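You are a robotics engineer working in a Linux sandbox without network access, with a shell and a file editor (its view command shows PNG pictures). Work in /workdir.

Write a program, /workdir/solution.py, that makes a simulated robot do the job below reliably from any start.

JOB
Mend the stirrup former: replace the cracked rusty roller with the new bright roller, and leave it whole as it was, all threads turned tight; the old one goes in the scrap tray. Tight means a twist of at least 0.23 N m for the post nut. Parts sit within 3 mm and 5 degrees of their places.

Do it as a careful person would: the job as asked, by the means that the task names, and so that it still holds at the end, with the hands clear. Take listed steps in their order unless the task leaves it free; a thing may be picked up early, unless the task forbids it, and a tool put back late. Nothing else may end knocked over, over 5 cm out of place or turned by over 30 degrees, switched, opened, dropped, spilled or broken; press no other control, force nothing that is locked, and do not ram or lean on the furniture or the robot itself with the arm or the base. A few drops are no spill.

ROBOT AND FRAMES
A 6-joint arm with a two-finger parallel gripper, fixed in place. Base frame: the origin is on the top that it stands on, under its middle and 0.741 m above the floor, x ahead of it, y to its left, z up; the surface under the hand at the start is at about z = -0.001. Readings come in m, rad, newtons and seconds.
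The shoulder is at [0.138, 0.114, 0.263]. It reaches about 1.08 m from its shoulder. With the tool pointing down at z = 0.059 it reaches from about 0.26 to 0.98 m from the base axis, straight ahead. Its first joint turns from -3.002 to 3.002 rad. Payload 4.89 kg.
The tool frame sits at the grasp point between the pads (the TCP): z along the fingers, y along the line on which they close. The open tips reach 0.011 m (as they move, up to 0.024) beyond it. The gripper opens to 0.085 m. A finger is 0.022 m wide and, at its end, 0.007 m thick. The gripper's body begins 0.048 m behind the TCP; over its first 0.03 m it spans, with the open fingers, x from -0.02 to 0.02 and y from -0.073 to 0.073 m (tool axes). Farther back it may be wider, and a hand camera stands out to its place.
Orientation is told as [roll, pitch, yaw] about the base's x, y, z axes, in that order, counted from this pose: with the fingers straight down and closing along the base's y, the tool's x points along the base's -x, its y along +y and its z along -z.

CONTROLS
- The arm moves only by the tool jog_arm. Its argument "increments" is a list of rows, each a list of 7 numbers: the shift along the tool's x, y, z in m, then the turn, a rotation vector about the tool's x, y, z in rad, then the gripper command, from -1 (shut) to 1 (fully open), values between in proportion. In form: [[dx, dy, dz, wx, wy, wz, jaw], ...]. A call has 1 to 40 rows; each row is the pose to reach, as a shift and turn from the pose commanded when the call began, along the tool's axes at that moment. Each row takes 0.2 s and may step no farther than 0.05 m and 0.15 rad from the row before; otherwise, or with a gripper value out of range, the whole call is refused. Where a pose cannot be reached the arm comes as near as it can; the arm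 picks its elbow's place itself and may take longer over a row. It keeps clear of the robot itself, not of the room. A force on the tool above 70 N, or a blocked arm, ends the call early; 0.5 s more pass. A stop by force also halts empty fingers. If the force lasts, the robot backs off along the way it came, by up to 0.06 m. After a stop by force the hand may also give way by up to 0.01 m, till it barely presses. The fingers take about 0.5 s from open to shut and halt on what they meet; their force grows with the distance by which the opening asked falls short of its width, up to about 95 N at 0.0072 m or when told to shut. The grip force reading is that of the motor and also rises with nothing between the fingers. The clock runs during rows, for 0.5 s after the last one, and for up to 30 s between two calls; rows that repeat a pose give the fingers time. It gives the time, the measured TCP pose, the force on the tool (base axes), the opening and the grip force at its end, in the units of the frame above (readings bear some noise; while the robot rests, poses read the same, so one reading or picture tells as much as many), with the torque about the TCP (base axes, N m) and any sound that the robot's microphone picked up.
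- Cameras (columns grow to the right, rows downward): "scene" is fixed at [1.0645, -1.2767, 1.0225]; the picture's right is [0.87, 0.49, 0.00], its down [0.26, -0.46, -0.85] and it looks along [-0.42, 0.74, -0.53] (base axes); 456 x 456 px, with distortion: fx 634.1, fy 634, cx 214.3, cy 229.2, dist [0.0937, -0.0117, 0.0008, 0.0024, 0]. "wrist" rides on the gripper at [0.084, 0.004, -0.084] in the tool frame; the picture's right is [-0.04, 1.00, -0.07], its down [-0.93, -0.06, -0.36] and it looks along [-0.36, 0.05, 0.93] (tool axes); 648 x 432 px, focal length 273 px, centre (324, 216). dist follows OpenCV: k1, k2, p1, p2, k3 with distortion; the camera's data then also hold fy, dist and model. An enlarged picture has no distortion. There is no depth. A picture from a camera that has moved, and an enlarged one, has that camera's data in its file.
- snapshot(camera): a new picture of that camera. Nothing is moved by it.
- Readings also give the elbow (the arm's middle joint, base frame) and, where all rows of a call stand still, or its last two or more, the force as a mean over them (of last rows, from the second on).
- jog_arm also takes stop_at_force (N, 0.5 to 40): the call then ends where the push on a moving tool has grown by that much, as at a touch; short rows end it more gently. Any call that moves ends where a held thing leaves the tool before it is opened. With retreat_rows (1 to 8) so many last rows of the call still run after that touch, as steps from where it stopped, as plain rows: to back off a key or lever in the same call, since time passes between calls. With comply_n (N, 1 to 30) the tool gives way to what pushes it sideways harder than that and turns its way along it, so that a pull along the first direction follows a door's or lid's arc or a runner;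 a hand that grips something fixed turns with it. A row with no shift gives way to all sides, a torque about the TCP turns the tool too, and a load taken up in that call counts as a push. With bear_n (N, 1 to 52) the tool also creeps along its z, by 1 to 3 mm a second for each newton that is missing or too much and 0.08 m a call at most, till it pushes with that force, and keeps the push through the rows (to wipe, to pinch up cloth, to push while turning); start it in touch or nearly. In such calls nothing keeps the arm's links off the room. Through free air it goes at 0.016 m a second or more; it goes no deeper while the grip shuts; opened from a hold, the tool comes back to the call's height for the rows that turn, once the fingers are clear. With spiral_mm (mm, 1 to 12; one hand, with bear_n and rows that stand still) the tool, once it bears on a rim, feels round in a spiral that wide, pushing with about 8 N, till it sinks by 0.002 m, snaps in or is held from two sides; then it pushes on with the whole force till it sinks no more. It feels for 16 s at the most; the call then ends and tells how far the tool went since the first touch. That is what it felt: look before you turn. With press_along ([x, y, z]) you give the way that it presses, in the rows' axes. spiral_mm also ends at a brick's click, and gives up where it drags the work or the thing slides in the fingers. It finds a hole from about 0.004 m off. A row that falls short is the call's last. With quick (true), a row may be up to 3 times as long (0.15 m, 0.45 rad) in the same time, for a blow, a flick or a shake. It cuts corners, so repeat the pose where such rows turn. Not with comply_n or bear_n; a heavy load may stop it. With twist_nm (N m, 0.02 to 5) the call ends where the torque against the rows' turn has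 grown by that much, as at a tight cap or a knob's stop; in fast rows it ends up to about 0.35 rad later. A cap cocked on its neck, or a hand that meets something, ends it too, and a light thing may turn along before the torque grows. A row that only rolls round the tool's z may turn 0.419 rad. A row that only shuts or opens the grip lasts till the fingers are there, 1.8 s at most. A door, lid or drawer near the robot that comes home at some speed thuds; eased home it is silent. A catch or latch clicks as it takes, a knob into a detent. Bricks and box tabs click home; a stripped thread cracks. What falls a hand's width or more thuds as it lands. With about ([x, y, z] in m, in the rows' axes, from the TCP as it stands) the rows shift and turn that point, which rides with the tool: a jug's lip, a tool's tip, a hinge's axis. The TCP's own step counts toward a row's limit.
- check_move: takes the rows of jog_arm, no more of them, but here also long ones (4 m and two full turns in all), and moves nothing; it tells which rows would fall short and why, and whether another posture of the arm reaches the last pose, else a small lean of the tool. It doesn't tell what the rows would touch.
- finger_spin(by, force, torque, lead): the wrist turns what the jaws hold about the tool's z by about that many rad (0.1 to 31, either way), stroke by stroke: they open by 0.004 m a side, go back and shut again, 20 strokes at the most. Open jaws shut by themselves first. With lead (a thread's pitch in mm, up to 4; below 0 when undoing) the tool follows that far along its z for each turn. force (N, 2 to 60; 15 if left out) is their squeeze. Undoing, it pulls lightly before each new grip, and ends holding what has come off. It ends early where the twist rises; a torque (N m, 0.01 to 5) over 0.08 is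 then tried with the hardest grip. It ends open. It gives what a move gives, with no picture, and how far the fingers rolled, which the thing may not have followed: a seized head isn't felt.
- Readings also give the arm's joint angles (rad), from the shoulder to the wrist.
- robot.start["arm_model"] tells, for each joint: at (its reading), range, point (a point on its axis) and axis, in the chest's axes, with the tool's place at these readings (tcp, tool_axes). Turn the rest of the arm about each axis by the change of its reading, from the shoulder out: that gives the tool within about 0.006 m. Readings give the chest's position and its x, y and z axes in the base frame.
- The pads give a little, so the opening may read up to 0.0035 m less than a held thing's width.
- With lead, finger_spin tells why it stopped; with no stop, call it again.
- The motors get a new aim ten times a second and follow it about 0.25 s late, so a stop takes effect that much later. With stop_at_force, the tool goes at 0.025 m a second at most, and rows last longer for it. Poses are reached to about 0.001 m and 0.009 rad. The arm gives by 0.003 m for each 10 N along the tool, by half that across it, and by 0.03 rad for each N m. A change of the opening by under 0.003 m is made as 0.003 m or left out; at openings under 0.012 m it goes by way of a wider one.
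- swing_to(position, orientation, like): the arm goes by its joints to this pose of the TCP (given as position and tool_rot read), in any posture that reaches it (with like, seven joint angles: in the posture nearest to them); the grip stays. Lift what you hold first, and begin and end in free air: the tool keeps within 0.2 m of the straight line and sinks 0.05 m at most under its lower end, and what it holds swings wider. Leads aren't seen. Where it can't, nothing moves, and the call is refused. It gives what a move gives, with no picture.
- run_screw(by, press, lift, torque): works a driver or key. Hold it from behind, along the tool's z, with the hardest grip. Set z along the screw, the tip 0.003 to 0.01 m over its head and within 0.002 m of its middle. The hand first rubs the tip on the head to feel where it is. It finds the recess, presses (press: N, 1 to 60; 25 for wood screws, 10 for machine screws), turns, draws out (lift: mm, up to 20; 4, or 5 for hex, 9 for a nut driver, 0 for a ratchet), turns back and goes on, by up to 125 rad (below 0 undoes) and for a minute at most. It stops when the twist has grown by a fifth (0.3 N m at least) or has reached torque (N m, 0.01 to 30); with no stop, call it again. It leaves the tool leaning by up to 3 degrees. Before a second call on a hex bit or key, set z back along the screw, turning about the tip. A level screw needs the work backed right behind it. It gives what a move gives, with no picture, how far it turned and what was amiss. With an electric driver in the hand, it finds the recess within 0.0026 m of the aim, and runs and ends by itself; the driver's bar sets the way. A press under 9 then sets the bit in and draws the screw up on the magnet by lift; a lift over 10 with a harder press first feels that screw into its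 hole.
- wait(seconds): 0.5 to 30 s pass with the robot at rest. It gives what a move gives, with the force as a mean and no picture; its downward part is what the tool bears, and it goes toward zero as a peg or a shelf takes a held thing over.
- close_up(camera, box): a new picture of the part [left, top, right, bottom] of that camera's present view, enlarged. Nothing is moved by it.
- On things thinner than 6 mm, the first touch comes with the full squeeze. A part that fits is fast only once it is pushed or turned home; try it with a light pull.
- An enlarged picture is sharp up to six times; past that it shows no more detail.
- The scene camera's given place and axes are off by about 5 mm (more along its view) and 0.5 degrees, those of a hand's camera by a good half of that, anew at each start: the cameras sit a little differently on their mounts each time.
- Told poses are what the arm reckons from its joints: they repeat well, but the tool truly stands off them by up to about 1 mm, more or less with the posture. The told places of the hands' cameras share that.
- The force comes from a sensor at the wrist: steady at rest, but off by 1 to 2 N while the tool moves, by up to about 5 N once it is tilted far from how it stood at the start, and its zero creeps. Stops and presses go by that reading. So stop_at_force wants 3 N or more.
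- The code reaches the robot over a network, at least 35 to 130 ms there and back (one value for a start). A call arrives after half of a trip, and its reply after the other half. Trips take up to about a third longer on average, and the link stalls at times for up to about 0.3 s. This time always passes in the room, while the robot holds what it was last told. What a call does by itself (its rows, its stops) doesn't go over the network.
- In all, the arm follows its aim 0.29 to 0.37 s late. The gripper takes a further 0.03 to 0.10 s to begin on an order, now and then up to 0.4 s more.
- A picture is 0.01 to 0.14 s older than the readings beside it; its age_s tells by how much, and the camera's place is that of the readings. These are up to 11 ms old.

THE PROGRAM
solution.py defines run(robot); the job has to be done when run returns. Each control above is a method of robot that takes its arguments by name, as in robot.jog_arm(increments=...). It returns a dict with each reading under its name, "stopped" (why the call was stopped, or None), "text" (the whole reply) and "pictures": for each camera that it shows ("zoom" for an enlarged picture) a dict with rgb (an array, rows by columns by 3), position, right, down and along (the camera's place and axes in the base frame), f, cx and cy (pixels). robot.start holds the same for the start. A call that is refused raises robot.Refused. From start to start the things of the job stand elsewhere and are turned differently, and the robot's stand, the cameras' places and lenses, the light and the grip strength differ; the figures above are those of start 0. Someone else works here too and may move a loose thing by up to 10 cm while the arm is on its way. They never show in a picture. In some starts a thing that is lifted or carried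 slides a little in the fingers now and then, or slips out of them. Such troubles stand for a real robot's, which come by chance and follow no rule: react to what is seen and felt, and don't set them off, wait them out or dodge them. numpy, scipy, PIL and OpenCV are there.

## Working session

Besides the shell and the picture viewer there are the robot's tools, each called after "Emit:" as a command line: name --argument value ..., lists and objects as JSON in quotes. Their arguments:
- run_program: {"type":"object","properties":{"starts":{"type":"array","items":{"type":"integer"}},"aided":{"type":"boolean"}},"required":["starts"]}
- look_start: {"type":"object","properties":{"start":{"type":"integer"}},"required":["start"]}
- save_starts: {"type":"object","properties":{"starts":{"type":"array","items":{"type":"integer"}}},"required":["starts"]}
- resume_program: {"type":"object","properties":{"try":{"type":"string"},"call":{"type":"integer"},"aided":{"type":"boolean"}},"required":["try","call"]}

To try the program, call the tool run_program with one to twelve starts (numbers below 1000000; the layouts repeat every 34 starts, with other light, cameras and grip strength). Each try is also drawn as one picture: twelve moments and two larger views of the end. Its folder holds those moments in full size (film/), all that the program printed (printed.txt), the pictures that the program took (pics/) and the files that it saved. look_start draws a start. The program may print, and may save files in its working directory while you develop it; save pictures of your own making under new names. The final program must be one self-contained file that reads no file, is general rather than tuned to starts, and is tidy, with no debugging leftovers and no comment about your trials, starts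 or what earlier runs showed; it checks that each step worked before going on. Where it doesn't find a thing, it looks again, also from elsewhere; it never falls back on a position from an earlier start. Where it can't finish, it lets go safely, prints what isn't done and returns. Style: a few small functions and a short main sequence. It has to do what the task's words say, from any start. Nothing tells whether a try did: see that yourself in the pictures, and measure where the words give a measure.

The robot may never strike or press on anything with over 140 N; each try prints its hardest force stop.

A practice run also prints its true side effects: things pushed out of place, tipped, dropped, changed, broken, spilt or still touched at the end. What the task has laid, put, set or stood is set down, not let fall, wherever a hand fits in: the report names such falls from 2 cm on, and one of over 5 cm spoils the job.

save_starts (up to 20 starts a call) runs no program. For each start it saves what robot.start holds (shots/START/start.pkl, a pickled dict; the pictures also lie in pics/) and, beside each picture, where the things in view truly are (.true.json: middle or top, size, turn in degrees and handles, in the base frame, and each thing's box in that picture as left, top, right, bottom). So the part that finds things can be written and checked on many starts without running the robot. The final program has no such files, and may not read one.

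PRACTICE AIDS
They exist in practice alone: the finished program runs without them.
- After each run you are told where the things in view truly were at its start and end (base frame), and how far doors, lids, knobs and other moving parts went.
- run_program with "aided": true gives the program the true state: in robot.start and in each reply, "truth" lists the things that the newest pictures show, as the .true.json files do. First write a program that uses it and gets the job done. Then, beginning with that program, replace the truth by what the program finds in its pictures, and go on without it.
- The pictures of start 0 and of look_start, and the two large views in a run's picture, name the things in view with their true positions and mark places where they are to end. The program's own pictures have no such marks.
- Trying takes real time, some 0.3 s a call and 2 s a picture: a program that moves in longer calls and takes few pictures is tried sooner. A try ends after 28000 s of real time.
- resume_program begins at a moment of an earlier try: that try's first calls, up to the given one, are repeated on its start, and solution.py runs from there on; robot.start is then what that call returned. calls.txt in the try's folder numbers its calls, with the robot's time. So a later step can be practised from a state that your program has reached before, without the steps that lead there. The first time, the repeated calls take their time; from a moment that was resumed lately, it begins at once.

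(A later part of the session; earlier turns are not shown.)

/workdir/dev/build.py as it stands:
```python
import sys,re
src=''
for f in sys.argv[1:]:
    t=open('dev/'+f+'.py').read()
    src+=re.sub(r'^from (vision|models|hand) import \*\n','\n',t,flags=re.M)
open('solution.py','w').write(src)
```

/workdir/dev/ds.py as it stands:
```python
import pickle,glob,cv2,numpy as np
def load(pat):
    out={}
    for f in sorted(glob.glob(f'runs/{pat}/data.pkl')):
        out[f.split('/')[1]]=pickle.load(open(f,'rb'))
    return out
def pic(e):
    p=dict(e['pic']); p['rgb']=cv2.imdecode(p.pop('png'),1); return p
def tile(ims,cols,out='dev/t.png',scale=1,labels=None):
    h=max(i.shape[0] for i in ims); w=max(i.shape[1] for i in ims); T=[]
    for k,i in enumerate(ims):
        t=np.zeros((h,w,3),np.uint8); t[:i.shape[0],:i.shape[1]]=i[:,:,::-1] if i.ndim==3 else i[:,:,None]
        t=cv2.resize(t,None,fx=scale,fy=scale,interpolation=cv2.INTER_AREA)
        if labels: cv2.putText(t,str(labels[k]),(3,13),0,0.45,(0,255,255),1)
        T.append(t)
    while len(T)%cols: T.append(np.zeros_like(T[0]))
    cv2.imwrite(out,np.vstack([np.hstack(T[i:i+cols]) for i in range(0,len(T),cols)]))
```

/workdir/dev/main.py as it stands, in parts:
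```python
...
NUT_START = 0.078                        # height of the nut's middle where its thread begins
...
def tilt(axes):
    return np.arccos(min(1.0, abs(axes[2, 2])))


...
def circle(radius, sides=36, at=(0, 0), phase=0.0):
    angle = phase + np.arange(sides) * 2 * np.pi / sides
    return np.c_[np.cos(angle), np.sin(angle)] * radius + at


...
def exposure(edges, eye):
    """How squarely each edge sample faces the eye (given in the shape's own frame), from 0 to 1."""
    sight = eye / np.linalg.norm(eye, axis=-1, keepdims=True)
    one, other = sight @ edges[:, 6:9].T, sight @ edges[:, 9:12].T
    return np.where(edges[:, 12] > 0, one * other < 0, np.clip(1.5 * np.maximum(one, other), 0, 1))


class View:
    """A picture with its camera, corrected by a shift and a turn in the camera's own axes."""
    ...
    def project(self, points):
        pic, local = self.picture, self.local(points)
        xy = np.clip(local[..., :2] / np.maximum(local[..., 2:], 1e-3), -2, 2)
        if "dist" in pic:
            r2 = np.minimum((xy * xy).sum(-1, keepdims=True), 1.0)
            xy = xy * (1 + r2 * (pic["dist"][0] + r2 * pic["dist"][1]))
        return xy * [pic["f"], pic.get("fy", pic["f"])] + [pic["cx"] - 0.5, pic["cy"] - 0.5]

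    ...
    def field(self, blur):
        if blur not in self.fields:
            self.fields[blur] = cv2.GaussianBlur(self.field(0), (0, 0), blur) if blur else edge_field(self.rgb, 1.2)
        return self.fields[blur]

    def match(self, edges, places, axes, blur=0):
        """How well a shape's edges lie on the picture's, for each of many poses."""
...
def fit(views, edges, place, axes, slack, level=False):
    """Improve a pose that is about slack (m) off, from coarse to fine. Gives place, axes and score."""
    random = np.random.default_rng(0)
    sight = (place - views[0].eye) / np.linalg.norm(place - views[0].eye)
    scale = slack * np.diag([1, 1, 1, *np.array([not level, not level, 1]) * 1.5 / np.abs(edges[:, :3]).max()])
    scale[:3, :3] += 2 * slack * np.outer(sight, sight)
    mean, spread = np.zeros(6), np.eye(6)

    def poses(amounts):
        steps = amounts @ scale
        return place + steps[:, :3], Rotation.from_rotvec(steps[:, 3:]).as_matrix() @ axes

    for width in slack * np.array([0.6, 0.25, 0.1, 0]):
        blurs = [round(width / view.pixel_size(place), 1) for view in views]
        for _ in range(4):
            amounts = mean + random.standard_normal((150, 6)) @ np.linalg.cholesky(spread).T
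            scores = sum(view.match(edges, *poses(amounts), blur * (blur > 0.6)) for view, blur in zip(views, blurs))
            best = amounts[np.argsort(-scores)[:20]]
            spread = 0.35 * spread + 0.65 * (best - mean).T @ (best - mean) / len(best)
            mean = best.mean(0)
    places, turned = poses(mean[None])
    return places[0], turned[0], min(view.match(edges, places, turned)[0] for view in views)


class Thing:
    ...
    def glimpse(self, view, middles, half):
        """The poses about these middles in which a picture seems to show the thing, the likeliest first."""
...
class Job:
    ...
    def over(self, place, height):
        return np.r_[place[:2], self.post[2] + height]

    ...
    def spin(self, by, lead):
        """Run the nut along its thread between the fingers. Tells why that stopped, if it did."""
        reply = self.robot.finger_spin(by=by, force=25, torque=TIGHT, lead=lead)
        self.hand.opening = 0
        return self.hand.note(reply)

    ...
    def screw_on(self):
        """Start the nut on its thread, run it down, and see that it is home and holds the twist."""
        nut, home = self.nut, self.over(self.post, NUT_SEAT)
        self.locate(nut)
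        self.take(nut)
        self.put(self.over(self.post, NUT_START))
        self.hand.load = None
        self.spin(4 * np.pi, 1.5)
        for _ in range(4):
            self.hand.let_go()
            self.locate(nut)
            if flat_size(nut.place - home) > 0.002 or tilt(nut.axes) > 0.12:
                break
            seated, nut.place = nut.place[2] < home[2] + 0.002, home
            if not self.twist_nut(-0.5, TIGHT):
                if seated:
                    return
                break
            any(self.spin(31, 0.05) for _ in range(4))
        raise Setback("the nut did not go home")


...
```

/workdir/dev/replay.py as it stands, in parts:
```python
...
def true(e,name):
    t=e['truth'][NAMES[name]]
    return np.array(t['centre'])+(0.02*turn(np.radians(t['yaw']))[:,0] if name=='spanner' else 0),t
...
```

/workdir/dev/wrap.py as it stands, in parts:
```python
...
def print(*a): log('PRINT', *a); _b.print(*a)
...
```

View /workdir/dev/t.png

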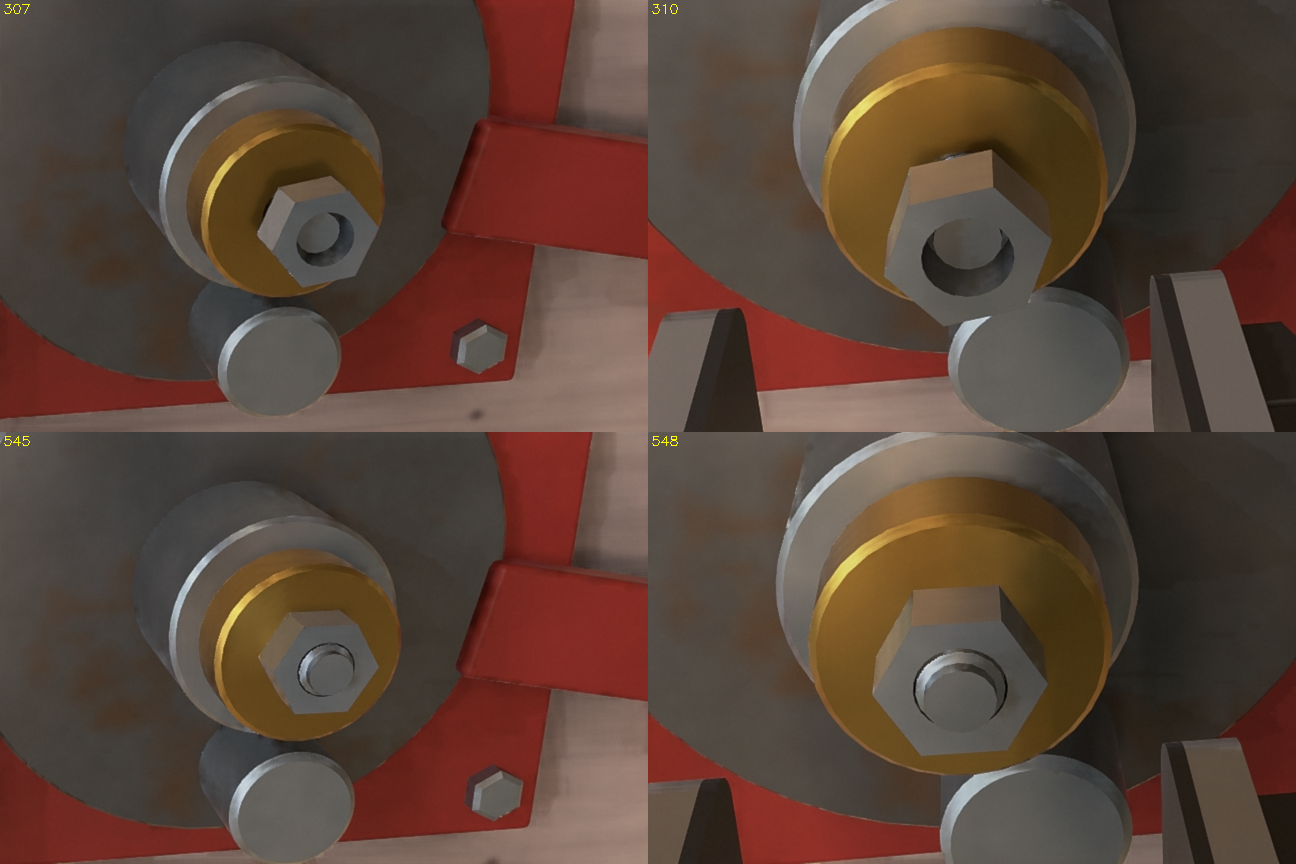

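```bash
cd /workdir && python3 - <<'EOF'
s=open('dev/main.py').read()
s=s.replace("""    places, turned = poses(mean[None])
    return places[0], turned[0], min(view.match(edges, places, turned)[0] for view in views)
""","""    places, turned = poses(mean[None])
    nudged = places + np.linspace(0, 0.0004, 100)[:, None] * random.standard_normal((100, 3))   # views disagree a little
    return places[0], turned[0], min(view.match(edges, nudged, turned).max() for view in views)
""")
s=s.replace("""        self.hand.load = None
        self.spin(4 * np.pi, 1.5)
""","""        self.hand.load, nut.place = None, self.over(self.post, NUT_START)
        self.spin(4 * np.pi, 1.5)
""")
open('dev/main.py','w').write(s)
EOF
cat > dev/replay2.py <<'EOF'
"""Replay two-view examinations: python3 dev/replay2.py PATTERN [thing]"""
import sys; sys.path.insert(0,'dev')
from replay import *
for k,E in load(sys.argv[1]).items():
    for e,n in zip(E,E[1:]):
        if e.get('half')!=0.025 or 'thing' in n or (len(sys.argv)>2 and e['thing']!=sys.argv[2]): continue
        th=TH[e['thing']]; v=View(pic(e),e['mount']); r=th.glimpse(v,e['middles'],e['half']); c,t=true(e,th.name)
        if not r: continue
        p,a,s=fit([v,View(pic(n),e['mount'])],th.edges,*r[0],0.0015)
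        print(k,e['tag'].rjust(3),th.name.ljust(13),'low ' if n['pos'][2]<0.2 else 'high','TRUE ' if np.linalg.norm(p-c)<0.012 else 'false','%.2f'%s,(p-c)*1e3,'tilt %.1f'%np.degrees(tilt(a)))
EOF
python3 dev/replay2.py 020_start0 | sort -k4,6 | cut -c1-120
```

```text
020_start0 301 nut           high TRUE  0.65 [-0.14 -0.31 -0.35] tilt 1.0
020_start0 504 nut           high TRUE  0.66 [-0.18 -0.48  0.22] tilt 1.3
020_start0 327 nut           high false 0.04 [ 241.61 -344.91    3.03] tilt 72.0
020_start0 347 nut           high false 0.04 [-216.54 -285.03  -52.57] tilt 67.0
020_start0 279 nut           high false 0.05 [ 183.36 -225.23 -164.41] tilt 60.8
020_start0 293 nut           high false 0.06 [-205.66 -121.5   -43.61] tilt 78.9
020_start0 455 nut           high false 0.07 [-217.41   76.14  -73.83] tilt 88.9
020_start0 263 nut           high false 0.09 [  74.89 -120.77  -26.6 ] tilt 66.9
020_start0 441 nut           high false 0.09 [416.44 -56.34 -62.5 ] tilt 47.1
020_start0 447 nut           high false 0.09 [ 446.41 -135.24  -13.85] tilt 77.1
020_start0 496 nut           high false 0.09 [-205.35  -97.26  -40.51] tilt 78.1
020_start0 383 nut           high false 0.10 [137.93 135.83 -16.02] tilt 76.6
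020_start0 369 nut           high false 0.11 [304.25  59.19 -25.5 ] tilt 79.5
020_start0 403 nut           high false 0.11 [ 431.05 -152.99  -51.5 ] tilt 76.3
020_start0 423 nut           high false 0.12 [194.04 174.28 -85.5 ] tilt 80.1
020_start0 269 nut           high false 0.14 [  75.26 -105.54  -49.2 ] tilt 69.2
020_start0 375 nut           high false 0.14 [ 228.71 -116.08    9.34] tilt 64.7
020_start0 313 nut           high false 0.15 [  75.25 -105.31  -48.62] tilt 69.5
020_start0 472 nut           high false 0.15 [  72.91 -107.75  -50.23] tilt 68.9
020_start0 417 nut           high false 0.16 [115.57 128.58 -87.79] tilt 75.6
020_start0 361 nut           high false 0.18 [-97.1   40.52  27.16] tilt 79.7
020_start0 355 nut           high false 0.19 [-69.2   33.3    3.08] tilt 56.9
020_start0 431 nut           high false 0.22 [-72.46  39.15 -43.1 ] tilt 77.4
020_start0 482 nut           high false 0.23 [ 188.51 -227.24  -93.7 ] tilt 84.3
020_start0 409 nut           high false 0.26 [ 286.84 -130.96 -106.46] tilt 81.3
020_start0 466 nut           high false 0.32 [ 160.28 -277.83  -99.37] tilt 77.5
020_start0 488 nut           high false 0.34 [ 244.82 -247.52    9.68] tilt 78.1
020_start0 321 nut           high false 0.36 [ 160.82 -276.76 -104.4 ] tilt 76.8
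020_start0 285 nut           high false 0.37 [ 245.87 -238.94  -13.04] tilt 72.6
020_start0 335 nut           high false 0.38 [-144.67 -383.73  -67.26] tilt 78.8
020_start0 389 nut           high false 0.42 [ 42.65  57.42 -71.89] tilt 78.6
020_start0 307 nut           low  TRUE  0.37 [ 0.02 -0.28 -0.4 ] tilt 0.3
020_start0 240 nut           low  TRUE  0.52 [-0.77  0.55 -0.5 ] tilt 1.9
020_start0 110 nut           low  TRUE  0.53 [-1.01  0.52  0.01] tilt 1.3
020_start0 510 nut           low  TRUE  0.55 [ 0.16  0.01 -0.22] tilt 0.5
020_start0 531 nut           low  TRUE  0.55 [-0.05  0.32 -0.59] tilt 0.5
020_start0 545 nut           low  TRUE  0.65 [-0.1  -0.02  0.18] tilt 0.2
020_start0  89 nut           low  TRUE  0.67 [-0.12 -0.   -0.19] tilt 0.4
020_start0  77 nut           low  TRUE  0.69 [ 0.01 -0.21 -0.12] tilt 0.3
020_start0 395 nut           low  false 0.11 [ 27.9   47.63 -89.14] tilt 72.0
020_start0 341 nut           low  false 0.32 [-146.38 -374.49  -83.99] tilt 70.5
020_start0 211 collar        high TRUE  0.68 [-1.05 -0.07 -0.37] tilt 0.3
020_start0 234 collar        low  TRUE  0.56 [-0.57  0.24 -0.26] tilt 0.1
020_start0 116 collar        low  TRUE  0.59 [-0.01  0.1  -0.48] tilt 0.3
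020_start0 132 collar        low  TRUE  0.63 [ 0.03  0.12 -0.16] tilt 0.3
020_start0 195 collar        low  TRUE  0.66 [-0.15  0.33 -0.74] tilt 0.3
020_start0 217 collar        low  TRUE  0.67 [-0.6   0.36 -0.07] tilt 0.5
020_start0 144 rusty roller  low  TRUE  0.50 [-0.05 -0.05  0.2 ] tilt 0.1
020_start0 160 rusty roller  low  TRUE  0.60 [ 0.12 -0.33  0.09] tilt 0.3
020_start0  62 bright roller high TRUE  0.57 [-0.81  0.54 -0.92] tilt 1.8
020_start0  36 bright roller high false 0.16 [160.75 -32.3   73.32] tilt 74.2
020_start0  42 bright roller high false 0.04 [224.78 -41.06  59.95] tilt 57.0
020_start0  50 bright roller high false 0.27 [ 224.88 -108.59   30.23] tilt 86.7
020_start0  68 bright roller low  TRUE  0.56 [-0.74  0.39 -0.47] tilt 0.2
020_start0 172 bright roller low  TRUE  0.55 [-0.71  0.6  -0.84] tilt 0.6
020_start0 189 bright roller low  TRUE  0.56 [-0.28 -0.72  0.76] tilt 0.4
020_start0  23 scrap tray    high TRUE  0.60 [-0.85 -0.08 -4.95] tilt 0.6
020_start0  28 scrap tray    low  TRUE  0.60 [-0.    1.42 -1.18] tilt 0.3
020_start0 138 scrap tray    low  TRUE  0.61 [-0.11  1.4  -1.31] tilt 0.4
020_start0 166 scrap tray    low  TRUE  0.58 [-0.17  1.24 -0.98] tilt 0.4
```

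```bash
cd /workdir && cat > dev/t_a.py <<'EOF'
import sys; sys.path.insert(0,'dev')
from replay import *
def draw(v,edges,place,axes,im=None,col=(0,255,0)):
    im=v.rgb.copy() if im is None else im
    sh=edges[exposure(edges,(v.eye-place)@axes)>0]
    for u in v.project(place+sh[:,:3]@axes.T): cv2.circle(im,tuple(np.round(u*16).astype(int)),12,col,-1,cv2.LINE_AA,4)
    return im
if __name__=='__main__':
    E={e['tag']:e for e in list(load(sys.argv[1]).values())[0]}
    e,n=E[sys.argv[2]],E[sys.argv[3]]
    th=TH[e['thing']]; v=View(pic(e),e['mount']); w=View(pic(n),e['mount']); r=th.glimpse(v,e['middles'],e['half']); c,t=true(e,th.name)
    p,a,s=fit([v,w],th.edges,*r[0],0.0015); print(s,(p-c)*1e3)
    p2,a2,s2=fit([w],th.edges,p,a,0.0005); print(s2,(p2-c)*1e3,np.degrees(tilt(a2)))
    f=np.linalg.norm(w.field(0),axis=2)
    tile([draw(v,th.edges,p,a),draw(w,th.edges,p,a),draw(w,th.edges,p2,a2),(np.clip(f,0,1)*255).astype(np.uint8)],2)
EOF
python3 dev/t_a.py 020_start0 307 310
```

```text
0.36655288666250985 [ 0.02 -0.28 -0.4 ]
0.5600850029058356 [-0.47 -0.13  0.71] 0.4705729826718841
```

View /workdir/dev/t.png

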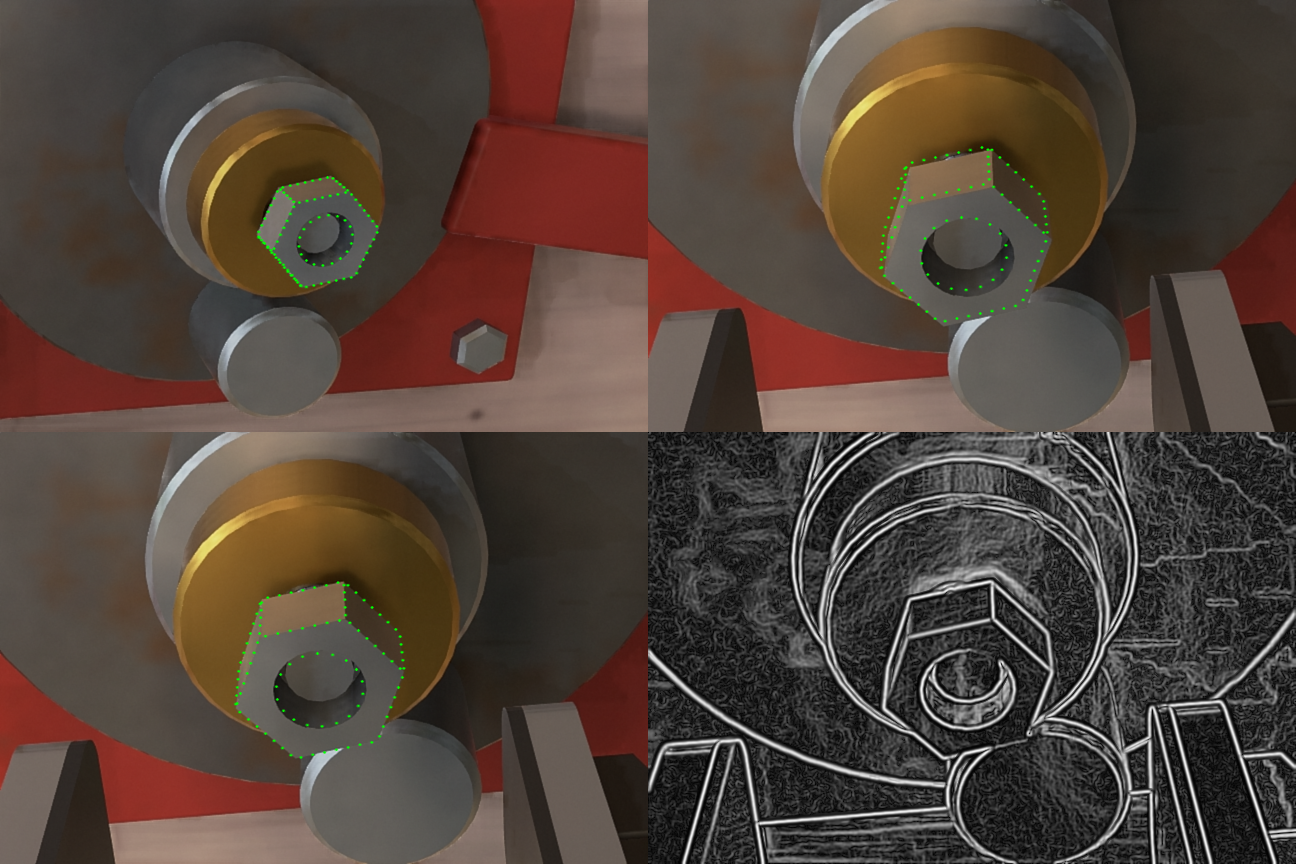

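```bash
cd /workdir && python3 - <<'EOF'
s=open('dev/main.py').read()
s=s.replace("""    nudged = places + np.linspace(0, 0.0004, 100)[:, None] * random.standard_normal((100, 3))   # views disagree a little
    return places[0], turned[0], min(view.match(edges, nudged, turned).max() for view in views)
""","""    play = np.array(list(product(np.linspace(-0.001, 0.001, 15), repeat=2)))     # views disagree by about so much
    return places[0], turned[0], min(view.match(edges, places + play @ view.axes[:2], turned).max() for view in views)
""")
open('dev/main.py','w').write(s)
EOF
python3 dev/replay2.py 020_start0 | sort -k4,7 | cut -c1-120 | awk '$0 ~ /TRUE/ || $0 ~ / 0\.[2-9]/'; python3 dev/build.py main wrap
```

```text
020_start0 301 nut           high TRUE  0.65 [-0.14 -0.31 -0.35] tilt 1.0
020_start0 504 nut           high TRUE  0.65 [-0.18 -0.48  0.22] tilt 1.3
020_start0 431 nut           high false 0.22 [-72.46  39.15 -43.1 ] tilt 77.4
020_start0 482 nut           high false 0.23 [ 188.51 -227.24  -93.7 ] tilt 84.3
020_start0 409 nut           high false 0.26 [ 286.84 -130.96 -106.46] tilt 81.3
020_start0 466 nut           high false 0.32 [ 160.28 -277.83  -99.37] tilt 77.5
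020_start0 488 nut           high false 0.34 [ 244.82 -247.52    9.68] tilt 78.1
020_start0 321 nut           high false 0.36 [ 160.82 -276.76 -104.4 ] tilt 76.8
020_start0 285 nut           high false 0.37 [ 245.87 -238.94  -13.04] tilt 72.6
020_start0 335 nut           high false 0.38 [-144.67 -383.73  -67.26] tilt 78.8
020_start0 389 nut           high false 0.42 [ 42.65  57.42 -71.89] tilt 78.6
020_start0 240 nut           low  TRUE  0.51 [-0.77  0.55 -0.5 ] tilt 1.9
020_start0 110 nut           low  TRUE  0.52 [-1.01  0.52  0.01] tilt 1.3
020_start0 510 nut           low  TRUE  0.53 [ 0.16  0.01 -0.22] tilt 0.5
020_start0 531 nut           low  TRUE  0.53 [-0.05  0.32 -0.59] tilt 0.5
020_start0 307 nut           low  TRUE  0.54 [ 0.02 -0.28 -0.4 ] tilt 0.3
020_start0 545 nut           low  TRUE  0.65 [-0.1  -0.02  0.18] tilt 0.2
020_start0  89 nut           low  TRUE  0.66 [-0.12 -0.   -0.19] tilt 0.4
020_start0  77 nut           low  TRUE  0.69 [ 0.01 -0.21 -0.12] tilt 0.3
020_start0 341 nut           low  false 0.32 [-146.38 -374.49  -83.99] tilt 70.5
020_start0 211 collar        high TRUE  0.67 [-1.05 -0.07 -0.37] tilt 0.3
020_start0 234 collar        low  TRUE  0.56 [-0.57  0.24 -0.26] tilt 0.1
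020_start0 116 collar        low  TRUE  0.59 [-0.01  0.1  -0.48] tilt 0.3
020_start0 132 collar        low  TRUE  0.62 [ 0.03  0.12 -0.16] tilt 0.3
020_start0 195 collar        low  TRUE  0.66 [-0.15  0.33 -0.74] tilt 0.3
020_start0 217 collar        low  TRUE  0.67 [-0.6   0.36 -0.07] tilt 0.5
020_start0 144 rusty roller  low  TRUE  0.50 [-0.05 -0.05  0.2 ] tilt 0.1
020_start0 160 rusty roller  low  TRUE  0.60 [ 0.12 -0.33  0.09] tilt 0.3
020_start0  62 bright roller high TRUE  0.57 [-0.81  0.54 -0.92] tilt 1.8
020_start0  50 bright roller high false 0.27 [ 224.88 -108.59   30.23] tilt 86.7
020_start0 172 bright roller low  TRUE  0.54 [-0.71  0.6  -0.84] tilt 0.6
020_start0 189 bright roller low  TRUE  0.55 [-0.28 -0.72  0.76] tilt 0.4
020_start0  68 bright roller low  TRUE  0.56 [-0.74  0.39 -0.47] tilt 0.2
020_start0  23 scrap tray    high TRUE  0.60 [-0.85 -0.08 -4.95] tilt 0.6
020_start0 166 scrap tray    low  TRUE  0.58 [-0.17  1.24 -0.98] tilt 0.4
020_start0  28 scrap tray    low  TRUE  0.60 [-0.    1.42 -1.18] tilt 0.3
020_start0 138 scrap tray    low  TRUE  0.61 [-0.11  1.4  -1.31] tilt 0.4
```

Emit:
run_program --starts '[8,19]' --aided true

```text
start 8: the program ran to its end; ended at 450 s after 284 calls; force stops 0; side effects: none; picture: runs/021_start8/film.png
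truly, at the start (base frame, m): bright roller middle [0.403, -0.288, 0.013], turned 131.0 degrees; brass collar middle [0.343, -0.076, 0.057], turned -49.0 degrees; post nut middle [0.343, -0.076, 0.067], turned -49.0 degrees; cracked rusty roller middle [0.343, -0.076, 0.034], turned -49.0 degrees; mend tray top [0.528, -0.339, 0.001], turned -49.0 degrees; leaflet middle [0.675, -0.014, 0.13], turned -37.0 degrees; combination spanner middle [0.587, -0.234, 0.016], turned -48.0 degrees; stirrup former lever middle [0.3, 0.008, 0.016], turned to 0.0 degrees (shut 0.0, open 100.0); scrap tray middle [0.528, -0.339, 0.014], turned -49.0 degrees
truly, at the end (base frame, m): bright roller middle [0.403, -0.288, 0.013], turned 131.0 degrees; brass collar middle [0.343, -0.076, 0.057], turned -49.0 degrees; post nut middle [0.343, -0.076, 0.067], turned 14.0 degrees; cracked rusty roller middle [0.343, -0.076, 0.034], turned -49.0 degrees; mend tray top [0.528, -0.339, 0.001], turned -49.0 degrees; combination spanner middle [0.441, -0.166, 0.018], turned 130.0 degrees; leaflet middle [0.675, -0.014, 0.13], turned -37.0 degrees; stirrup former lever middle [0.3, 0.008, 0.016], turned to 0.0 degrees (shut 0.0, open 100.0); scrap tray middle [0.528, -0.339, 0.014], turned -49.0 degrees
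truly, parts that move: stirrup former lever turns from 0 (shut) to 100 (open) degrees: 0 at the start, 0 to 0 on the way, 0 at the end
Setback: the spanner was not gripped.
Setback: the spanner was not gripped.
Setback: the spanner was not gripped.
Setback: the spanner was not gripped.
Setback: the spanner slipped out of the fingers.
Setback: the fingers did not get down beside the spanner.
Setback: the fingers did not get down beside the spanner.
Setback: the fingers did not get down beside the spanner.
Setback: the fingers did not get down beside the spanner.
Setback: the fingers did not get down beside the spanner.
Setback: the fingers did not get down beside the spanner.
Gave up (the fingers did not get down beside the spanner). Not done: put the spanner back if it was needed; take off the nut; take off the collar; put the old roller in the tray; fit the new roller; fit the collar; screw the nut on tight.

start 19: the program ran to its end; ended at 781 s after 236 calls; force stops 0; side effects: none; picture: runs/021_start19/film.png
truly, at the start (base frame, m): bright roller middle [0.396, -0.304, 0.009], turned 51.0 degrees; brass collar middle [0.305, -0.117, 0.053], turned -44.0 degrees; post nut middle [0.305, -0.117, 0.063], turned -44.0 degrees; cracked rusty roller middle [0.305, -0.117, 0.031], turned -44.0 degrees; mend tray top [0.47, -0.424, -0.003], turned -20.0 degrees; leaflet middle [0.554, 0.007, 0.126], turned -43.0 degrees; combination spanner middle [0.563, -0.253, 0.012], turned -43.0 degrees; stirrup former lever middle [0.255, -0.038, 0.012], turned to 0.0 degrees (shut 0.0, open 100.0)
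truly, at the end (base frame, m): bright roller middle [0.305, -0.117, 0.031], turned 91.0 degrees; brass collar middle [0.305, -0.117, 0.053], turned -103.0 degrees; post nut middle [0.305, -0.117, 0.063], turned -134.0 degrees; cracked rusty roller middle [0.47, -0.423, 0.013], turned -80.0 degrees; mend tray top [0.47, -0.424, -0.003], turned -20.0 degrees; stirrup former lever middle [0.255, -0.038, 0.012], turned to 0.0 degrees (shut 0.0, open 100.0); leaflet middle [0.554, 0.007, 0.126], turned -43.0 degrees; combination spanner middle [0.563, -0.253, 0.012], turned -43.0 degrees
truly, parts that move: stirrup former lever turns from 0 (shut) to 100 (open) degrees: 0 at the start, 0 to 0 on the way, 0 at the end
The former is mended.
```

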